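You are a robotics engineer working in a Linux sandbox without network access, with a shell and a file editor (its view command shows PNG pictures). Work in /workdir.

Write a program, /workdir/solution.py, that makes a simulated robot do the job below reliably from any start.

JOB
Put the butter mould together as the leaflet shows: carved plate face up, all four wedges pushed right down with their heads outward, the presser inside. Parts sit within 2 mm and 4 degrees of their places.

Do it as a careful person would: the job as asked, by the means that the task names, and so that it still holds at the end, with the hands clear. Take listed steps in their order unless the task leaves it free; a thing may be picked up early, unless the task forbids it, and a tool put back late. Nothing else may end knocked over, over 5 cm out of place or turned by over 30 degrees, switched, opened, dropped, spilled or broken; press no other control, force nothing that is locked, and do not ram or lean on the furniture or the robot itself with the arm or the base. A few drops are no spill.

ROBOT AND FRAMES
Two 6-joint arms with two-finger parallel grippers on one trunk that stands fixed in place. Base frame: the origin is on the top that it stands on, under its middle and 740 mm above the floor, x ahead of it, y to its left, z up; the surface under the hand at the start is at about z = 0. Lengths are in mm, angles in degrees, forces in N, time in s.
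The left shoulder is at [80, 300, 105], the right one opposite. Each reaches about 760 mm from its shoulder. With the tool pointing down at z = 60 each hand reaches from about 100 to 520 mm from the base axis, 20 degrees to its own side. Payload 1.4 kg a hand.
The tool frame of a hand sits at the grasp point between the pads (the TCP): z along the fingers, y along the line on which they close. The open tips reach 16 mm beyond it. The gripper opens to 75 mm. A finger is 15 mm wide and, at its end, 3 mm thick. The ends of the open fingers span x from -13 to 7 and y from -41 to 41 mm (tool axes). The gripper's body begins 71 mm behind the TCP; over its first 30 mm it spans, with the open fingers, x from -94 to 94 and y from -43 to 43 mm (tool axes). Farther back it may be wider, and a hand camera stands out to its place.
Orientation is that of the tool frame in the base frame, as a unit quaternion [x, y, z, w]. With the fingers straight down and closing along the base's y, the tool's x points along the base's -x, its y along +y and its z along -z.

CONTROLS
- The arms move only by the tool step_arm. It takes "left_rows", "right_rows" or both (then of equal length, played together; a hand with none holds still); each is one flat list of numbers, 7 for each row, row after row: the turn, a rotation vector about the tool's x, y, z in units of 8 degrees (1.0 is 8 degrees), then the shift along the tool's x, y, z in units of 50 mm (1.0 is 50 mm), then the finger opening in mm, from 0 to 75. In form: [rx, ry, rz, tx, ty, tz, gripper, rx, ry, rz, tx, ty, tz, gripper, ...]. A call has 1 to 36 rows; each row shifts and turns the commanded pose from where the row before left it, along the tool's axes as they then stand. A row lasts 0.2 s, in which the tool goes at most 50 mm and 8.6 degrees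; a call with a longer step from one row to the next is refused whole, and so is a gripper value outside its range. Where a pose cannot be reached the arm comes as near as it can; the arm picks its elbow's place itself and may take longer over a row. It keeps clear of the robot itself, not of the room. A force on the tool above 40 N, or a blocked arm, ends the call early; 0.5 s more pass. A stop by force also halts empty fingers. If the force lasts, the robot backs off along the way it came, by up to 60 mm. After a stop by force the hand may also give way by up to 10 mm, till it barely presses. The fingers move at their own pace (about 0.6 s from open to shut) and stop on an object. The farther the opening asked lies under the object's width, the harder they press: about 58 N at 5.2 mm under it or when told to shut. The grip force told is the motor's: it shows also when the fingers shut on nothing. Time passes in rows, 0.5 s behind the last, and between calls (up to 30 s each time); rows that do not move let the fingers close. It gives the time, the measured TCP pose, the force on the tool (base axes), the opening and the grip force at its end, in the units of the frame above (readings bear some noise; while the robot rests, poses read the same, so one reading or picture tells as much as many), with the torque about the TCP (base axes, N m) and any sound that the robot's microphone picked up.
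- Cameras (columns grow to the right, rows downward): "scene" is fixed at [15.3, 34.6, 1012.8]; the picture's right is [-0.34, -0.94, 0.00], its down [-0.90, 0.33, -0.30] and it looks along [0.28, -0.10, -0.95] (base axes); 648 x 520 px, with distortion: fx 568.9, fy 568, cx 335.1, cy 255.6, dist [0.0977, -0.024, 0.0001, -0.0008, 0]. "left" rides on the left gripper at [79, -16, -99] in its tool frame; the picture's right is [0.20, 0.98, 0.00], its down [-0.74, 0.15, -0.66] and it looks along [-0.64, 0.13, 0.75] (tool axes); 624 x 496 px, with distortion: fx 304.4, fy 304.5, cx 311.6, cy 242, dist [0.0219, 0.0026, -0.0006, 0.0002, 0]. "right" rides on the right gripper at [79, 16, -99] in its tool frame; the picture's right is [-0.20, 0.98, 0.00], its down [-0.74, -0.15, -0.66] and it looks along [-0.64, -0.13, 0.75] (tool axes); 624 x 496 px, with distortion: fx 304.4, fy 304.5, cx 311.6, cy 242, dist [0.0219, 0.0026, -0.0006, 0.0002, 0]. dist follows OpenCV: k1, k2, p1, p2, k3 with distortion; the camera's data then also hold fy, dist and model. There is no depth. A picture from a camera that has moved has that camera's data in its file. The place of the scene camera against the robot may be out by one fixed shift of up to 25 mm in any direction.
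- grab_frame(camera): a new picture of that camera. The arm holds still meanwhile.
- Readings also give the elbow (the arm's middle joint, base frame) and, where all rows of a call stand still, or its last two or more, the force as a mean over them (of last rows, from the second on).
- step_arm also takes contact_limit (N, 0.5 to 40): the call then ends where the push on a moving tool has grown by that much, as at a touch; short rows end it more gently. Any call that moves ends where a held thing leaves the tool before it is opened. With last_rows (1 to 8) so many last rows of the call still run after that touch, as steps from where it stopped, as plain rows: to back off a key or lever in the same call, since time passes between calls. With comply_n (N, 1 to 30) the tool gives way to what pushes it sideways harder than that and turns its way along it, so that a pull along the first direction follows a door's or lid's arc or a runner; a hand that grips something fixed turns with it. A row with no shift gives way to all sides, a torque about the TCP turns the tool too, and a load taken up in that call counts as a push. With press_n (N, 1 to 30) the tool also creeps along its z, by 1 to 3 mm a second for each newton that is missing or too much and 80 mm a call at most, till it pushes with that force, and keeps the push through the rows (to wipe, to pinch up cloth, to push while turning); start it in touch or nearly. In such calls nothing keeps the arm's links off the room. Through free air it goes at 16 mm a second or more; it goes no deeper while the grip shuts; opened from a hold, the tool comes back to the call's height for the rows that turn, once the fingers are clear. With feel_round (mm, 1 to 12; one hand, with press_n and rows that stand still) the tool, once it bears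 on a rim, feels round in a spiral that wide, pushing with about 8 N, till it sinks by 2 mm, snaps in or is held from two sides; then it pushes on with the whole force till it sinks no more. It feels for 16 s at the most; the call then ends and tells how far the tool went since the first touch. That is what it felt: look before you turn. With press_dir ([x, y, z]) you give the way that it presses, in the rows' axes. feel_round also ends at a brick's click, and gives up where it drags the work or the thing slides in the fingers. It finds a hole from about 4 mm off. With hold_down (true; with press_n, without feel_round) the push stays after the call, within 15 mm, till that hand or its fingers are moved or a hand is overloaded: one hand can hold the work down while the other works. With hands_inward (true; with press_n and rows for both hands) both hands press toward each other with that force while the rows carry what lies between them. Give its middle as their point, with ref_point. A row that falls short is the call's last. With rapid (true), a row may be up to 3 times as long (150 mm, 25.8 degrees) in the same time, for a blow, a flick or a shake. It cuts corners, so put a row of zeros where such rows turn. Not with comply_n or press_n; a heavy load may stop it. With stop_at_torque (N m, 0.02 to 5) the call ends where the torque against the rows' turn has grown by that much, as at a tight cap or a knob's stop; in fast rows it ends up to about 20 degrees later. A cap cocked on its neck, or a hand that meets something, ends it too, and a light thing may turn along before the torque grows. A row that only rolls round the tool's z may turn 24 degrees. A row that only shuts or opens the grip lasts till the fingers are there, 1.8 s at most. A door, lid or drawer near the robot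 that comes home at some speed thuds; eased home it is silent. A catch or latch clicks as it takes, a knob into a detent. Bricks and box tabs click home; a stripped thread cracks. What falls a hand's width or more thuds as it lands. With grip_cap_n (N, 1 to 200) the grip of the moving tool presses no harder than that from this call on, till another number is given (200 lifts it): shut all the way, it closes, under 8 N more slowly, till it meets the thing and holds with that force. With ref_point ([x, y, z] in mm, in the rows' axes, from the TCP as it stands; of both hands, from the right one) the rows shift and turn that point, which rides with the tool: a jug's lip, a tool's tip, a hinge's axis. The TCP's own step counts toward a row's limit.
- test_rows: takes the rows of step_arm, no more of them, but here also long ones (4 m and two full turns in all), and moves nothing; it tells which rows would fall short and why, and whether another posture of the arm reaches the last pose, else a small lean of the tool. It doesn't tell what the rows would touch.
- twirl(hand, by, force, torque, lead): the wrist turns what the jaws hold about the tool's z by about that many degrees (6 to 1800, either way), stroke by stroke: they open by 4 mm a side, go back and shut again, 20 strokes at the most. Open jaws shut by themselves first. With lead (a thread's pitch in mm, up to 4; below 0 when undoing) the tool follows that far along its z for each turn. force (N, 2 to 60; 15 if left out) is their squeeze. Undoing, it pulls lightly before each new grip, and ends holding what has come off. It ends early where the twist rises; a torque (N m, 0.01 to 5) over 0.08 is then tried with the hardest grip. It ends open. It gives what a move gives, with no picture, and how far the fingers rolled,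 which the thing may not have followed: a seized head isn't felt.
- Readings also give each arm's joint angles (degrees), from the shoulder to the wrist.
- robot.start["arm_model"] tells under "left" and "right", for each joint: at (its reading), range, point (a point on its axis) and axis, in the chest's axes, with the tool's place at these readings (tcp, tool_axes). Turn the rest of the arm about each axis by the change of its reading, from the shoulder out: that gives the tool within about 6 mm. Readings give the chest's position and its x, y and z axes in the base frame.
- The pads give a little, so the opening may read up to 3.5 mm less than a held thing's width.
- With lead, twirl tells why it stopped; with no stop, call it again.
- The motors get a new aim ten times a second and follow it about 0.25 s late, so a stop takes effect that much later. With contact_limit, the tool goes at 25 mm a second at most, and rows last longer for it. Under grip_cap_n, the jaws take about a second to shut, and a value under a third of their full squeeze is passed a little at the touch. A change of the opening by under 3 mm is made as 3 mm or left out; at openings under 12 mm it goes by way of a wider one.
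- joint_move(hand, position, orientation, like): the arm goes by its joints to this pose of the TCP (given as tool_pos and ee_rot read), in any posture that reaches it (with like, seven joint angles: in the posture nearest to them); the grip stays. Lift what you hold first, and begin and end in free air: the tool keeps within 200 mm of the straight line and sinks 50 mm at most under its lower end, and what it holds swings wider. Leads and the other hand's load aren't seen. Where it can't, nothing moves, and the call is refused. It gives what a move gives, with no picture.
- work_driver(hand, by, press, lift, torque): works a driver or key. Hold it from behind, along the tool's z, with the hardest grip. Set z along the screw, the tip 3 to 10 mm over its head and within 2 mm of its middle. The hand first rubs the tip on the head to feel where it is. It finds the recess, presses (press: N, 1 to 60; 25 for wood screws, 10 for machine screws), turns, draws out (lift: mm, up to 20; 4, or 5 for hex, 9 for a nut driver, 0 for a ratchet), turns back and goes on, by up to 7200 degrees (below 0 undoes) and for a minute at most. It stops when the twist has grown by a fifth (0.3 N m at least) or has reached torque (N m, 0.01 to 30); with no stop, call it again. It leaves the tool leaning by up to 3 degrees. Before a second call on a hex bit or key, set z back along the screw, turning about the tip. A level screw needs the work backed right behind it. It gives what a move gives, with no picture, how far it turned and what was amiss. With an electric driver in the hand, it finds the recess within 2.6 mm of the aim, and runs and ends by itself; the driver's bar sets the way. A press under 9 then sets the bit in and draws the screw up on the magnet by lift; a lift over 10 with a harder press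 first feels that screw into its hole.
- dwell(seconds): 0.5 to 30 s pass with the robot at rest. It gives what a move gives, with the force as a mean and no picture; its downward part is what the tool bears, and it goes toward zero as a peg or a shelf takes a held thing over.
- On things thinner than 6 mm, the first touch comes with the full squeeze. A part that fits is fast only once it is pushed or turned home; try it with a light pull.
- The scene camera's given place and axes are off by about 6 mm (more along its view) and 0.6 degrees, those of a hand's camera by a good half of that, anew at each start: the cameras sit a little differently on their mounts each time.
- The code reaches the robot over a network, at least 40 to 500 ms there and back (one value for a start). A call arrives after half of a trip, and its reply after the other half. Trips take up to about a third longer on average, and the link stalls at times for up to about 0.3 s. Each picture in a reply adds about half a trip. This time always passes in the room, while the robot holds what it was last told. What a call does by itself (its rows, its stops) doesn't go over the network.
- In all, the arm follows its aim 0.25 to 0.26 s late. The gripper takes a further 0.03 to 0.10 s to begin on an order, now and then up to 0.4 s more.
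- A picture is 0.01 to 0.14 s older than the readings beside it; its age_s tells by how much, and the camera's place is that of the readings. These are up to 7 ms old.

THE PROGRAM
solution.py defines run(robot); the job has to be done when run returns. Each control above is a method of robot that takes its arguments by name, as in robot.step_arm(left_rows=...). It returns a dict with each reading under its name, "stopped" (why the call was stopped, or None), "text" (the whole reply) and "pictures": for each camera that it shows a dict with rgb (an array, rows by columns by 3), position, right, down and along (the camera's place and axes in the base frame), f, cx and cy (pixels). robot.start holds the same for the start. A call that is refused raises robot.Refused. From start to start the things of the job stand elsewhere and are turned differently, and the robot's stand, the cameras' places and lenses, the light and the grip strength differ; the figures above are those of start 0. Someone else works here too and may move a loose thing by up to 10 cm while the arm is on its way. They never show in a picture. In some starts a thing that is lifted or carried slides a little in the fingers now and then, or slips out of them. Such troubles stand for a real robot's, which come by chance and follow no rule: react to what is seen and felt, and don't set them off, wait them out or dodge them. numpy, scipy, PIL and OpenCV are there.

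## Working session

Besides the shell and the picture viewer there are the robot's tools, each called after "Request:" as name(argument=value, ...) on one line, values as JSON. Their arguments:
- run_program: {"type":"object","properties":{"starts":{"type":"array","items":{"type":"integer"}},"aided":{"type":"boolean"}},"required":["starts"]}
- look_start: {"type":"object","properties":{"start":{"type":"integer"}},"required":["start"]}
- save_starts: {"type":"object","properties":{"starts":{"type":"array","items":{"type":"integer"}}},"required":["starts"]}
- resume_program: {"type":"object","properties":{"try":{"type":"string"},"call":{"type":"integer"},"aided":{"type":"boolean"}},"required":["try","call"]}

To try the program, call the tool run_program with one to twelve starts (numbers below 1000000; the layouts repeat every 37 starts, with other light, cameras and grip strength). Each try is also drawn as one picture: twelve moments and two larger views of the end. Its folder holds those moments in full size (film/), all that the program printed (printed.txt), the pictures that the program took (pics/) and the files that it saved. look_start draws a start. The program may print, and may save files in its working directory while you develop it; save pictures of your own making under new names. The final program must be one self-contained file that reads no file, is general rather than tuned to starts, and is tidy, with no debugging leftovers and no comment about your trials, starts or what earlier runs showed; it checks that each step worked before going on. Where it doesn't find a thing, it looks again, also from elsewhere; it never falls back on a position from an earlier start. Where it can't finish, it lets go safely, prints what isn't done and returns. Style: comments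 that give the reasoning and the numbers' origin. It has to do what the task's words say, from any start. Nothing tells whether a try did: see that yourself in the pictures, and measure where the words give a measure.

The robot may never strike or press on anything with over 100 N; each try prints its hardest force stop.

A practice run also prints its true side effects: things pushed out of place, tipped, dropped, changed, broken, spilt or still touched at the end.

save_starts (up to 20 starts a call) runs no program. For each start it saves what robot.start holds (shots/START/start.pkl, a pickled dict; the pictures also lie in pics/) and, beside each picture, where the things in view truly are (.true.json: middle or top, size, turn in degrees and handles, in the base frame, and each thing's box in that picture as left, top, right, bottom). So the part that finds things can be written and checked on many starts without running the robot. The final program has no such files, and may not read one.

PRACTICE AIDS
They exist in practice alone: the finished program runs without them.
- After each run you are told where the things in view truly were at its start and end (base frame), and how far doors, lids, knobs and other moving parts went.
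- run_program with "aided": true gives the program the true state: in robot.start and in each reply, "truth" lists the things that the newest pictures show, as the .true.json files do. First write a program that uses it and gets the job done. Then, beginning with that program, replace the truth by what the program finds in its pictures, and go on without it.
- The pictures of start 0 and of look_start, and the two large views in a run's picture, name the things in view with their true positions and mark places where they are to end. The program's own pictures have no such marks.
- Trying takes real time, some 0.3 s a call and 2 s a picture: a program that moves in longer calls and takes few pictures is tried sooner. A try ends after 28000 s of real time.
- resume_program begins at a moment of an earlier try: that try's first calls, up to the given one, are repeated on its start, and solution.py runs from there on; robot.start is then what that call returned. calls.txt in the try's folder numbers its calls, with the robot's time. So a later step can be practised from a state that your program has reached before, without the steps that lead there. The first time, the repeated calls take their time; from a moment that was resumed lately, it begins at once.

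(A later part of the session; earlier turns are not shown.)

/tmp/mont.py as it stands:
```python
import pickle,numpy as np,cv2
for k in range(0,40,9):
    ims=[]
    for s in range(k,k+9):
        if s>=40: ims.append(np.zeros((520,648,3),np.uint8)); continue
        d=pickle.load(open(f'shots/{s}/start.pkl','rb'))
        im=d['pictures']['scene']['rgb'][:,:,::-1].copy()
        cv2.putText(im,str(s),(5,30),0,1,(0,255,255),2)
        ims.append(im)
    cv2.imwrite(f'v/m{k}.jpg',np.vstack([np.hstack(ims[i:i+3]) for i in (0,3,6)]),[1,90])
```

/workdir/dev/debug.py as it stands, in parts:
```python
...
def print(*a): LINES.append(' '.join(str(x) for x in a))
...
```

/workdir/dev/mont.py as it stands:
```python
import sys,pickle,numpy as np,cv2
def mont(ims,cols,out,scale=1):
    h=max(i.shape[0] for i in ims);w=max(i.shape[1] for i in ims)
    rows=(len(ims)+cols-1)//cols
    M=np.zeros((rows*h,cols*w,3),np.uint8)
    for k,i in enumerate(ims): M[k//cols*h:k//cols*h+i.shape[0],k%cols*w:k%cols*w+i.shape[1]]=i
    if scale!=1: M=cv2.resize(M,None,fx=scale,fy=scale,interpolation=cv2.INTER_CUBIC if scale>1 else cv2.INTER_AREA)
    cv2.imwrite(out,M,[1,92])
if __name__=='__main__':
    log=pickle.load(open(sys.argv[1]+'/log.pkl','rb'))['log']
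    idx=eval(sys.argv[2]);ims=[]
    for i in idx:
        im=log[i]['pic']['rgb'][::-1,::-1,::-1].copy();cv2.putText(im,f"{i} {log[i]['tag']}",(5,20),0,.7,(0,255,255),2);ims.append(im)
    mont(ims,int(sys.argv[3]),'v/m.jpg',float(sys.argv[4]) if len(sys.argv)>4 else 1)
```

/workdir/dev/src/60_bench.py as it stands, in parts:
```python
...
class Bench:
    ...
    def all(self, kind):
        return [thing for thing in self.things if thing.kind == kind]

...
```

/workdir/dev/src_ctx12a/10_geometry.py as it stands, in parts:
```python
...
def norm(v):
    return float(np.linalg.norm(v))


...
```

Request:
run_program(starts=[3013,3025,3031,3034,3037,3040,3043,3046,3049,3052,3055,3058])

```text
start 3013: the program ran to its end; ended at 981 s after 434 calls; force stops 0; side effects: none; picture: runs/042_start3013/film.png
truly, at the start (base frame, mm): mould board middle [251.0, -38.0, 12.0], turned -131.0 degrees; carved plate middle [174.0, -305.0, 6.0], turned -101.0 degrees; mould side middle [299.0, 230.0, 43.0], turned -62.0 degrees; arched mould end middle [390.0, 279.0, 46.0], turned 28.0 degrees; wedge middle [388.0, -297.0, 43.0], turned -81.0 degrees; wedge middle [394.0, -335.0, 43.0], turned -81.0 degrees; mould side middle [344.0, 254.0, 43.0], turned -62.0 degrees; arched mould end middle [436.0, 303.0, 46.0], turned 28.0 degrees; wedge middle [400.0, -372.0, 43.0], turned -81.0 degrees; wedge middle [406.0, -410.0, 43.0], turned -81.0 degrees; butter presser middle [340.0, -494.0, 42.0], turned -168.0 degrees; drying rack middle [367.0, 267.0, 10.0], turned 28.0 degrees; wedge block middle [396.0, -350.0, 15.0], turned -81.0 degrees; butter mould leaflet middle [583.0, -75.0, 133.0], turned -81.0 degrees
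truly, at the end (base frame, mm): mould board middle [251.0, -38.0, 12.0], turned -131.0 degrees; mould side middle [279.0, -62.0, 46.0], turned -131.0 degrees; arched mould end middle [301.0, 21.0, 54.0], turned 49.0 degrees; wedge middle [217.0, -134.0, 57.0], turned -131.0 degrees; wedge middle [161.0, -86.0, 57.0], turned -131.0 degrees; mould side middle [224.0, -15.0, 46.0], turned -131.0 degrees; arched mould end middle [201.0, -97.0, 54.0], turned 49.0 degrees; wedge middle [341.0, 10.0, 57.0], turned 49.0 degrees; wedge middle [286.0, 57.0, 57.0], turned 49.0 degrees; butter presser middle [250.0, -39.0, 69.0], turned -131.0 degrees; wedge block middle [397.0, -349.0, 15.0], turned -82.0 degrees; drying rack middle [367.0, 267.0, 10.0], turned 28.0 degrees

start 3025: the program ran to its end; ended at 1161 s after 525 calls; force stops 0; side effects: none; picture: runs/042_start3025/film.png
truly, at the start (base frame, mm): mould board middle [379.0, 124.0, 12.0], turned -164.0 degrees; carved plate middle [187.0, -74.0, 6.0], turned 157.0 degrees; mould side middle [243.0, 347.0, 43.0], turned -85.0 degrees; arched mould end middle [346.0, 357.0, 46.0], turned 5.0 degrees; wedge middle [480.0, -38.0, 43.0], turned -116.0 degrees; wedge middle [464.0, -72.0, 43.0], turned -116.0 degrees; mould side middle [294.0, 352.0, 43.0], turned -85.0 degrees; arched mould end middle [398.0, 361.0, 46.0], turned 5.0 degrees; wedge middle [447.0, -106.0, 43.0], turned -116.0 degrees; wedge middle [430.0, -140.0, 43.0], turned -116.0 degrees; butter presser middle [325.0, -316.0, 42.0], turned -65.0 degrees; drying rack middle [320.0, 354.0, 10.0], turned 5.0 degrees; wedge block middle [457.0, -86.0, 15.0], turned -116.0 degrees; butter mould leaflet middle [667.0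, 165.0, 133.0], turned -90.0 degrees
truly, at the end (base frame, mm): mould board middle [379.0, 124.0, 12.0], turned -164.0 degrees; mould side middle [369.0, 159.0, 46.0], turned -164.0 degrees; arched mould end middle [304.0, 101.0, 54.0], turned -164.0 degrees; wedge middle [460.0, 186.0, 57.0], turned 17.0 degrees; wedge middle [480.0, 115.0, 57.0], turned 16.0 degrees; mould side middle [389.0, 88.0, 46.0], turned -164.0 degrees; arched mould end middle [454.0, 145.0, 54.0], turned -164.0 degrees; wedge middle [277.0, 132.0, 57.0], turned -164.0 degrees; wedge middle [298.0, 61.0, 57.0], turned -164.0 degrees; butter presser middle [379.0, 125.0, 69.0], turned 16.0 degrees; drying rack middle [320.0, 354.0, 10.0], turned 5.0 degrees

start 3031: the program ran to its end; ended at 1038 s after 470 calls; force stops 0; side effects: none; picture: runs/042_start3031/film.png
truly, at the start (base frame, mm): mould board middle [260.0, -23.0, 12.0], turned -3.0 degrees; carved plate middle [248.0, -265.0, 6.0], turned -100.0 degrees; mould side middle [265.0, 261.0, 43.0], turned -70.0 degrees; arched mould end middle [362.0, 297.0, 46.0], turned 20.0 degrees; wedge middle [431.0, -202.0, 43.0], turned -124.0 degrees; wedge middle [410.0, -234.0, 43.0], turned -124.0 degrees; mould side middle [313.0, 279.0, 43.0], turned -70.0 degrees; arched mould end middle [411.0, 315.0, 46.0], turned 20.0 degrees; wedge middle [389.0, -266.0, 43.0], turned -124.0 degrees; wedge middle [368.0, -297.0, 43.0], turned -124.0 degrees; butter presser middle [456.0, -387.0, 42.0], turned 16.0 degrees; wedge block middle [401.0, -247.0, 15.0], turned -124.0 degrees; drying rack middle [338.0, 288.0, 10.0], turned 20.0 degrees; butter mould leaflet middle [586.0, 31.0, 133.0],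 turned -92.0 degrees
truly, at the end (base frame, mm): mould board middle [260.0, -23.0, 12.0], turned -3.0 degrees; carved plate middle [260.0, -23.0, 22.0], turned 177.0 degrees; mould side middle [258.0, -60.0, 46.0], turned -3.0 degrees; arched mould end middle [183.0, -18.0, 54.0], turned -4.0 degrees; wedge middle [352.0, -65.0, 57.0], turned -4.0 degrees; wedge middle [357.0, 8.0, 57.0], turned -3.0 degrees; mould side middle [262.0, 13.0, 46.0], turned -3.0 degrees; arched mould end middle [338.0, -27.0, 54.0], turned -3.0 degrees; wedge middle [167.0, 19.0, 57.0], turned 176.0 degrees; wedge middle [163.0, -54.0, 57.0], turned 177.0 degrees; butter presser middle [259.0, -23.0, 69.0], turned -3.0 degrees; drying rack middle [338.0, 288.0, 10.0], turned 20.0 degrees; wedge block middle [400.0, -247.0, 15.0], turned -123.0 degrees

start 3034: the program ran to its end; ended at 1115 s after 451 calls; force stops 0; side effects: none; picture: runs/042_start3034/film.png
truly, at the start (base frame, mm): mould board middle [394.0, -61.0, 12.0], turned -89.0 degrees; carved plate middle [241.0, -296.0, 6.0], turned -157.0 degrees; mould side middle [305.0, 231.0, 43.0], turned -104.0 degrees; arched mould end middle [406.0, 205.0, 46.0], turned -14.0 degrees; wedge middle [396.0, -298.0, 43.0], turned -73.0 degrees; wedge middle [407.0, -335.0, 43.0], turned -73.0 degrees; mould side middle [356.0, 218.0, 43.0], turned -104.0 degrees; arched mould end middle [457.0, 192.0, 46.0], turned -14.0 degrees; wedge middle [418.0, -371.0, 43.0], turned -73.0 degrees; wedge middle [429.0, -408.0, 43.0], turned -73.0 degrees; butter presser middle [484.0, -521.0, 42.0], turned -156.0 degrees; wedge block middle [411.0, -350.0, 15.0], turned -73.0 degrees; drying rack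 middle [381.0, 212.0, 10.0], turned -14.0 degrees; butter mould leaflet middle [670.0, -96.0, 133.0], turned -92.0 degrees
truly, at the end (base frame, mm): mould board middle [394.0, -61.0, 12.0], turned -89.0 degrees; mould side middle [358.0, -62.0, 46.0], turned 91.0 degrees; arched mould end middle [393.0, 16.0, 54.0], turned 91.0 degrees; wedge middle [432.0, -156.0, 57.0], turned -89.0 degrees; wedge middle [359.0, -157.0, 57.0], turned -89.0 degrees; mould side middle [431.0, -61.0, 46.0], turned 91.0 degrees; arched mould end middle [395.0, -139.0, 54.0], turned -89.0 degrees; wedge middle [357.0, 33.0, 57.0], turned 91.0 degrees; wedge middle [430.0, 34.0, 57.0], turned 90.0 degrees; butter presser middle [395.0, -60.0, 69.0], turned -89.0 degrees; wedge block middle [410.0, -348.0, 15.0], turned -74.0 degrees; drying rack middle [381.0, 212.0, 10.0], turned -14.0 degrees

start 3037: the program ran to its end; ended at 983 s after 444 calls; force stops 0; side effects: none; picture: runs/042_start3037/film.png
truly, at the start (base frame, mm): mould board middle [302.0, 185.0, 12.0], turned 29.0 degrees; carved plate middle [238.0, -60.0, 6.0], turned 55.0 degrees; mould side middle [204.0, 462.0, 43.0], turned -79.0 degrees; arched mould end middle [306.0, 482.0, 46.0], turned 11.0 degrees; wedge middle [554.0, -71.0, 43.0], turned -108.0 degrees; wedge middle [542.0, -107.0, 43.0], turned -108.0 degrees; mould side middle [255.0, 472.0, 43.0], turned -79.0 degrees; arched mould end middle [357.0, 492.0, 46.0], turned 11.0 degrees; wedge middle [530.0, -143.0, 43.0], turned -108.0 degrees; wedge middle [519.0, -179.0, 43.0], turned -108.0 degrees; butter presser middle [393.0, -288.0, 42.0], turned 93.0 degrees; drying rack middle [280.0, 477.0, 10.0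], turned 11.0 degrees; wedge block middle [537.0, -122.0, 15.0], turned -108.0 degrees
truly, at the end (base frame, mm): mould board middle [302.0, 185.0, 12.0], turned 29.0 degrees; mould side middle [284.0, 217.0, 46.0], turned -151.0 degrees; arched mould end middle [370.0, 222.0, 54.0], turned -151.0 degrees; wedge middle [367.0, 262.0, 57.0], turned 29.0 degrees; wedge middle [402.0, 198.0, 57.0], turned 29.0 degrees; mould side middle [319.0, 152.0, 46.0], turned -151.0 degrees; arched mould end middle [233.0, 148.0, 54.0], turned -151.0 degrees; wedge middle [201.0, 171.0, 57.0], turned -151.0 degrees; wedge middle [236.0, 107.0, 57.0], turned -151.0 degrees; butter presser middle [303.0, 185.0, 69.0], turned -151.0 degrees; drying rack middle [280.0, 477.0, 10.0], turned 11.0 degrees

start 3040: the program ran to its end; ended at 944 s after 462 calls; force stops 0; side effects: none; picture: runs/042_start3040/film.png
truly, at the start (base frame, mm): mould board middle [462.0, -60.0, 12.0], turned 88.0 degrees; carved plate middle [224.0, -198.0, 6.0], turned -85.0 degrees; mould side middle [362.0, 243.0, 43.0], turned -108.0 degrees; arched mould end middle [461.0, 211.0, 46.0], turned -18.0 degrees; wedge middle [490.0, -297.0, 43.0], turned -126.0 degrees; wedge middle [468.0, -328.0, 43.0], turned -126.0 degrees; mould side middle [412.0, 227.0, 43.0], turned -108.0 degrees; arched mould end middle [510.0, 195.0, 46.0], turned -18.0 degrees; wedge middle [446.0, -359.0, 43.0], turned -126.0 degrees; wedge middle [424.0, -389.0, 43.0], turned -126.0 degrees; butter presser middle [194.0, -342.0, 42.0], turned -172.0 degrees; drying rack middle [436.0, 219.0, 10.0], turned -18.0 degrees; wedge block middle [459.0, -340.0, 15.0], turned -126.0 degrees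; butter mould leaflet middle [679.0, 0.0, 133.0], turned -92.0 degrees
truly, at the end (base frame, mm): mould board middle [461.0, -60.0, 12.0], turned 88.0 degrees; mould side middle [498.0, -61.0, 46.0], turned -92.0 degrees; arched mould end middle [458.0, -137.0, 54.0], turned -92.0 degrees; wedge middle [428.0, 37.0, 57.0], turned 88.0 degrees; wedge middle [502.0, 34.0, 57.0], turned 87.0 degrees; mould side middle [425.0, -58.0, 46.0], turned 88.0 degrees; arched mould end middle [464.0, 18.0, 54.0], turned -93.0 degrees; wedge middle [420.0, -153.0, 57.0], turned -93.0 degrees; wedge middle [494.0, -156.0, 57.0], turned -92.0 degrees; butter presser middle [462.0, -59.0, 69.0], turned -92.0 degrees; wedge block middle [461.0, -341.0, 15.0], turned -126.0 degrees; drying rack middle [436.0, 219.0, 10.0], turned -18.0 degrees

start 3043: the program ran to its end; ended at 933 s after 397 calls; force stops 0; side effects: none; picture: runs/042_start3043/film.png
truly, at the start (base frame, mm): mould board middle [294.0, 143.0, 12.0], turned 26.0 degrees; carved plate middle [193.0, -85.0, 6.0], turned 152.0 degrees; mould side middle [236.0, 419.0, 43.0], turned -90.0 degrees; arched mould end middle [340.0, 419.0, 46.0], turned 0.0 degrees; wedge middle [417.0, -45.0, 43.0], turned -68.0 degrees; wedge middle [431.0, -80.0, 43.0], turned -68.0 degrees; mould side middle [288.0, 419.0, 43.0], turned -90.0 degrees; arched mould end middle [392.0, 419.0, 46.0], turned 0.0 degrees; wedge middle [445.0, -115.0, 43.0], turned -68.0 degrees; wedge middle [459.0, -150.0, 43.0], turned -68.0 degrees; butter presser middle [307.0, -282.0, 42.0], turned 155.0 degrees; drying rack middle [314.0, 419.0, 10.0], turned 0.0 degrees; wedge block middle [437.0, -94.0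, 15.0], turned -68.0 degrees
truly, at the end (base frame, mm): mould board middle [294.0, 143.0, 12.0], turned 26.0 degrees; mould side middle [277.0, 176.0, 46.0], turned -154.0 degrees; arched mould end middle [363.0, 177.0, 54.0], turned -154.0 degrees; wedge middle [362.0, 218.0, 57.0], turned 26.0 degrees; wedge middle [192.0, 133.0, 57.0], turned -154.0 degrees; mould side middle [309.0, 110.0, 46.0], turned -154.0 degrees; arched mould end middle [223.0, 109.0, 54.0], turned -154.0 degrees; wedge middle [224.0, 68.0, 57.0], turned -154.0 degrees; wedge middle [395.0, 152.0, 57.0], turned 26.0 degrees; butter presser middle [293.0, 143.0, 69.0], turned -154.0 degrees; drying rack middle [314.0, 419.0, 10.0], turned 0.0 degrees

start 3046: the program ran to its end; ended at 1038 s after 532 calls; force stops 0; side effects: none; picture: runs/042_start3046/film.png
truly, at the start (base frame, mm): mould board middle [369.0, 207.0, 12.0], turned 158.0 degrees; carved plate middle [335.0, -5.0, 6.0], turned -100.0 degrees; mould side middle [220.0, 579.0, 43.0], turned -120.0 degrees; arched mould end middle [310.0, 528.0, 46.0], turned -30.0 degrees; wedge middle [492.0, 30.0, 43.0], turned -88.0 degrees; wedge middle [494.0, -8.0, 43.0], turned -88.0 degrees; mould side middle [265.0, 553.0, 43.0], turned -120.0 degrees; arched mould end middle [355.0, 502.0, 46.0], turned -30.0 degrees; wedge middle [496.0, -46.0, 43.0], turned -88.0 degrees; wedge middle [497.0, -84.0, 43.0], turned -88.0 degrees; butter presser middle [326.0, -168.0, 42.0], turned -3.0 degrees; butter mould leaflet middle [678.0, 257.0, 133.0], turned -91.0 degrees; drying rack middle [287.0, 540.0, 10.0], turned -30.0 degrees; wedge block middle [495.0, -23.0, 15.0], turned -88.0 degrees
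truly, at the end (base frame, mm): mould board middle [369.0, 207.0, 12.0], turned 158.0 degrees; mould side middle [355.0, 173.0, 46.0], turned 158.0 degrees; arched mould end middle [297.0, 236.0, 54.0], turned -22.0 degrees; wedge middle [295.0, 277.0, 57.0], turned 158.0 degrees; wedge middle [443.0, 137.0, 57.0], turned -22.0 degrees; mould side middle [383.0, 241.0, 46.0], turned 158.0 degrees; arched mould end middle [441.0, 178.0, 54.0], turned 158.0 degrees; wedge middle [267.0, 209.0, 57.0], turned 158.0 degrees; wedge middle [471.0, 205.0, 57.0], turned -22.0 degrees; butter presser middle [370.0, 206.0, 69.0], turned -22.0 degrees; drying rack middle [287.0, 540.0, 10.0], turned -30.0 degrees

start 3049: the program ran to its end; ended at 910 s after 424 calls; force stops 0; side effects: none; picture: runs/042_start3049/film.png
truly, at the start (base frame, mm): mould board middle [337.0, -77.0, 12.0], turned -96.0 degrees; carved plate middle [299.0, -353.0, 6.0], turned 159.0 degrees; mould side middle [328.0, 262.0, 43.0], turned -108.0 degrees; arched mould end middle [427.0, 229.0, 46.0], turned -18.0 degrees; wedge middle [476.0, -318.0, 43.0], turned -87.0 degrees; wedge middle [478.0, -356.0, 43.0], turned -87.0 degrees; mould side middle [378.0, 246.0, 43.0], turned -108.0 degrees; arched mould end middle [477.0, 213.0, 46.0], turned -18.0 degrees; wedge middle [480.0, -394.0, 43.0], turned -87.0 degrees; wedge middle [482.0, -432.0, 43.0], turned -87.0 degrees; butter presser middle [289.0, -562.0, 42.0], turned 107.0 degrees; drying rack middle [402.0, 237.0, 10.0], turned -18.0 degrees; wedge block middle [479.0, -371.0, 15.0], turned -87.0 degrees; butter mould leaflet middle [651.0, -53.0, 133.0], turned -82.0 degrees
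truly, at the end (base frame, mm): mould board middle [337.0, -77.0, 12.0], turned -96.0 degrees; carved plate middle [337.0, -77.0, 22.0], turned -96.0 degrees; mould side middle [301.0, -73.0, 46.0], turned 84.0 degrees; arched mould end middle [328.0, -154.0, 54.0], turned -96.0 degrees; wedge middle [363.0, -175.0, 57.0], turned -96.0 degrees; wedge middle [290.0, -167.0, 57.0], turned -96.0 degrees; mould side middle [373.0, -81.0, 46.0], turned 84.0 degrees; arched mould end middle [345.0, 0.0, 54.0], turned -96.0 degrees; wedge middle [311.0, 22.0, 57.0], turned 84.0 degrees; wedge middle [383.0, 14.0, 57.0], turned 84.0 degrees; butter presser middle [337.0, -77.0, 69.0], turned -96.0 degrees; drying rack middle [403.0, 237.0, 10.0], turned -18.0 degrees; wedge block middle [476.0, -369.0, 15.0], turned -88.0 degrees

start 3052: the program ran to its end; ended at 1191 s after 484 calls; force stops 0; side effects: none; picture: runs/042_start3052/film.png
truly, at the start (base frame, mm): mould board middle [254.0, -39.0, 12.0], turned 20.0 degrees; carved plate middle [266.0, -297.0, 6.0], turned -121.0 degrees; mould side middle [257.0, 250.0, 43.0], turned -113.0 degrees; arched mould end middle [353.0, 210.0, 46.0], turned -23.0 degrees; wedge middle [469.0, -227.0, 43.0], turned -112.0 degrees; wedge middle [455.0, -262.0, 43.0], turned -112.0 degrees; mould side middle [305.0, 230.0, 43.0], turned -113.0 degrees; arched mould end middle [400.0, 189.0, 46.0], turned -23.0 degrees; wedge middle [441.0, -298.0, 43.0], turned -112.0 degrees; wedge middle [426.0, -333.0, 43.0], turned -112.0 degrees; butter presser middle [330.0, -498.0, 42.0], turned -81.0 degrees; wedge block middle [449.0, -277.0, 15.0], turned -112.0 degrees; drying rack middle [329.0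, 220.0, 10.0], turned -23.0 degrees; butter mould leaflet middle [673.0, 27.0, 133.0], turned -89.0 degrees
truly, at the end (base frame, mm): mould board middle [254.0, -39.0, 12.0], turned 20.0 degrees; carved plate middle [254.0, -39.0, 22.0], turned -160.0 degrees; mould side middle [241.0, -5.0, 46.0], turned 20.0 degrees; arched mould end middle [327.0, -13.0, 54.0], turned -160.0 degrees; wedge middle [152.0, -38.0, 57.0], turned -160.0 degrees; wedge middle [177.0, -107.0, 57.0], turned -160.0 degrees; mould side middle [266.0, -74.0, 46.0], turned -160.0 degrees; arched mould end middle [181.0, -67.0, 54.0], turned -160.0 degrees; wedge middle [355.0, -41.0, 57.0], turned 20.0 degrees; wedge middle [331.0, 27.0, 57.0], turned 20.0 degrees; butter presser middle [254.0, -39.0, 69.0], turned 20.0 degrees; drying rack middle [328.0, 220.0, 10.0], turned -23.0 degrees; wedge block middle [452.0, -278.0, 15.0], turned -113.0 degrees

start 3055: the program ran to its end; ended at 865 s after 430 calls; force stops 0; side effects: none; picture: runs/042_start3055/film.png
truly, at the start (base frame, mm): mould board middle [290.0, -67.0, 12.0], turned -79.0 degrees; carved plate middle [288.0, -305.0, 6.0], turned -39.0 degrees; mould side middle [265.0, 307.0, 43.0], turned -123.0 degrees; arched mould end middle [353.0, 251.0, 46.0], turned -33.0 degrees; wedge middle [494.0, -210.0, 43.0], turned -105.0 degrees; wedge middle [485.0, -247.0, 43.0], turned -105.0 degrees; mould side middle [309.0, 279.0, 43.0], turned -123.0 degrees; arched mould end middle [397.0, 223.0, 46.0], turned -33.0 degrees; wedge middle [475.0, -284.0, 43.0], turned -105.0 degrees; wedge middle [465.0, -321.0, 43.0], turned -105.0 degrees; butter presser middle [376.0, -460.0, 42.0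], turned -100.0 degrees; drying rack middle [331.0, 265.0, 10.0], turned -33.0 degrees; wedge block middle [481.0, -262.0, 15.0], turned -105.0 degrees; butter mould leaflet middle [677.0, -22.0, 133.0], turned -84.0 degrees
truly, at the end (base frame, mm): mould board middle [290.0, -67.0, 12.0], turned -79.0 degrees; mould side middle [254.0, -73.0, 46.0], turned 101.0 degrees; arched mould end middle [276.0, 10.0, 54.0], turned -79.0 degrees; wedge middle [344.0, -153.0, 57.0], turned -79.0 degrees; wedge middle [273.0, -167.0, 57.0], turned -79.0 degrees; mould side middle [326.0, -60.0, 46.0], turned 101.0 degrees; arched mould end middle [305.0, -143.0, 54.0], turned -79.0 degrees; wedge middle [236.0, 20.0, 57.0], turned 101.0 degrees; wedge middle [308.0, 34.0, 57.0], turned 101.0 degrees; butter presser middle [290.0, -66.0, 69.0], turned -79.0 degrees; drying rack middle [331.0, 265.0, 10.0], turned -33.0 degrees; wedge block middle [479.0, -262.0, 15.0], turned -105.0 degrees

start 3058: the program ran to its end; ended at 1067 s after 364 calls; force stops 0; side effects: none; picture: runs/042_start3058/film.png
truly, at the start (base frame, mm): mould board middle [310.0, -30.0, 12.0], turned 34.0 degrees; carved plate middle [242.0, -280.0, 6.0], turned -119.0 degrees; mould side middle [350.0, 247.0, 43.0], turned -65.0 degrees; arched mould end middle [444.0, 292.0, 46.0], turned 25.0 degrees; wedge middle [428.0, -215.0, 43.0], turned -89.0 degrees; wedge middle [428.0, -253.0, 43.0], turned -89.0 degrees; mould side middle [397.0, 269.0, 43.0], turned -65.0 degrees; arched mould end middle [491.0, 314.0, 46.0], turned 25.0 degrees; wedge middle [428.0, -291.0, 43.0], turned -89.0 degrees; wedge middle [429.0, -329.0, 43.0], turned -89.0 degrees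; butter presser middle [267.0, -467.0, 42.0], turned -18.0 degrees; wedge block middle [428.0, -268.0, 15.0], turned -89.0 degrees; drying rack middle [421.0, 281.0, 10.0], turned 25.0 degrees; butter mould leaflet middle [627.0, -121.0, 133.0], turned -94.0 degrees
truly, at the end (base frame, mm): mould board middle [310.0, -30.0, 12.0], turned 34.0 degrees; carved plate middle [310.0, -30.0, 22.0], turned -146.0 degrees; mould side middle [331.0, -60.0, 46.0], turned 34.0 degrees; arched mould end middle [246.0, -74.0, 54.0], turned 34.0 degrees; wedge middle [428.0, -215.0, 43.0], turned -89.0 degrees; wedge middle [428.0, -253.0, 43.0], turned -89.0 degrees; mould side middle [290.0, 0.0, 46.0], turned 35.0 degrees; arched mould end middle [492.0, 314.0, 46.0], turned 25.0 degrees; wedge middle [428.0, -291.0, 43.0], turned -89.0 degrees; wedge middle [429.0, -329.0, 43.0], turned -89.0 degrees; butter presser middle [267.0, -467.0, 42.0], turned -18.0 degrees; drying rack middle [422.0, 281.0, 10.0], turned 25.0 degrees; wedge block middle [428.0, -268.0, 15.0], turned -89.0 degrees
Not done, because the end is not where it was. Not in place: end, wedge, presser
```

```bash
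cd /workdir; python3 - <<'EOF'
import numpy as np
R={3013:((251,-38,-131),[(279,-62,46,-131),(224,-15,46,-131)],[(301,21,54,49),(201,-97,54,49)],[(217,-134,57,-131),(161,-86,57,-131),(341,10,57,49),(286,57,57,49)],(250,-39,69,-131)),
3025:((379,124,-164),[(369,159,46,-164),(389,88,46,-164)],[(304,101,54,-164),(454,145,54,-164)],[(460,186,57,17),(480,115,57,16),(277,132,57,-164),(298,61,57,-164)],(379,125,69,16)),
3031:((260,-23,-3),[(258,-60,46,-3),(262,13,46,-3)],[(183,-18,54,-4),(338,-27,54,-3)],[(352,-65,57,-4),(357,8,57,-3),(167,19,57,176),(163,-54,57,177)],(259,-23,69,-3)),
3034:((394,-61,-89),[(358,-62,46,91),(431,-61,46,91)],[(393,16,54,91),(395,-139,54,-89)],[(432,-156,57,-89),(359,-157,57,-89),(357,33,57,91),(430,34,57,90)],(395,-60,69,-89)),
3037:((302,185,29),[(284,217,46,-151),(319,152,46,-151)],[(370,222,54,-151),(233,148,54,-151)],[(367,262,57,29),(402,198,57,29),(201,171,57,-151),(236,107,57,-151)],(303,185,69,-151)),
3040:((461,-60,88),[(498,-61,46,-92),(425,-58,46,88)],[(458,-137,54,-92),(464,18,54,-93)],[(428,37,57,88),(502,34,57,87),(420,-153,57,-93),(494,-156,57,-92)],(462,-59,69,-92)),
3043:((294,143,26),[(277,176,46,-154),(309,110,46,-154)],[(363,177,54,-154),(223,109,54,-154)],[(362,218,57,26),(192,133,57,-154),(224,68,57,-154),(395,152,57,26)],(293,143,69,-154)),
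3046:((369,207,158),[(355,173,46,158),(383,241,46,158)],[(297,236,54,-22),(441,178,54,158)],[(295,277,57,158),(443,137,57,-22),(267,209,57,158),(471,205,57,-22)],(370,206,69,-22)),
3049:((337,-77,-96),[(301,-73,46,84),(373,-81,46,84)],[(328,-154,54,-96),(345,0,54,-96)],[(363,-175,57,-96),(290,-167,57,-96),(311,22,57,84),(383,14,57,84)],(337,-77,69,-96)),
3052:((254,-39,20),[(241,-5,46,20),(266,-74,46,-160)],[(327,-13,54,-160),(181,-67,54,-160)],[(152,-38,57,-160),(177,-107,57,-160),(355,-41,57,20),(331,27,57,20)],(254,-39,69,20)),
3055:((290,-67,-79),[(254,-73,46,101),(326,-60,46,101)],[(276,10,54,-79),(305,-143,54,-79)],[(344,-153,57,-79),(273,-167,57,-79),(236,20,57,101),(308,34,57,101)],(290,-66,69,-79))}
for s,(b,S,E,W,P) in R.items():
    a=np.radians(b[2]);M=np.array([[np.cos(a),np.sin(a)],[-np.sin(a),np.cos(a)]])
    loc=lambda p:M@(np.array(p[:2])-b[:2])
    err=lambda L,t:max(np.linalg.norm(np.abs(loc(p))-t) for p in L)
    heads=all(np.cos(np.radians(w[3]-b[2]))*np.sign(loc(w)[0])>0.99 for w in W)
    ang=max(abs((p[3]-b[2]+90)%180-90) for p in S+E+W+[P])
    print(s,'side %.1f end %.1f wedge %.1f presser %.1f'%(err(S,(0,36.5)),err(E,(77.3,0)),err(W,(95,36.5)),err([P],(0,0))),'heads out',heads,'deg',ang)
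EOF
python3 - <<'EOF'
import cv2,glob,sys,numpy as np
sys.path.insert(0,'/workdir/dev')
from mont import mont
fs=sorted(glob.glob('/workdir/runs/042_start3058/pics/*.png'),key=lambda f:int(f.split('/')[-1].split('_')[0]))
print(len(fs))
ims=[]
for f in fs[-100:]:
    im=cv2.imread(f); im=cv2.resize(im,(200,159)); cv2.putText(im,f.split('/')[-1][:5],(3,16),0,.55,(0,255,255),2); ims.append(im)
mont(ims,10,'/workdir/v/m.jpg')
EOF
```

```text
3013 side 1.1 end 1.0 wedge 0.9 presser 1.4 heads out True deg 0
3025 side 0.9 end 1.8 wedge 1.7 presser 1.0 heads out True deg 1
3031 side 0.6 end 1.0 wedge 1.1 presser 1.0 heads out True deg 1
3034 side 0.8 end 0.8 wedge 1.3 presser 1.4 heads out True deg 1
3037 side 1.3 end 1.5 wedge 1.4 presser 1.0 heads out True deg 0
3040 side 0.9 end 0.8 wedge 1.4 presser 1.4 heads out True deg 1
3043 side 1.0 end 1.5 wedge 1.5 presser 1.0 heads out True deg 0
3046 side 0.4 end 0.3 wedge 0.7 presser 1.4 heads out True deg 0
3049 side 0.4 end 0.9 wedge 1.0 presser 0.0 heads out True deg 0
3052 side 0.9 end 1.6 wedge 1.2 presser 0.0 heads out True deg 0
3055 side 1.0 end 1.3 wedge 0.8 presser 1.0 heads out True deg 0
132
```

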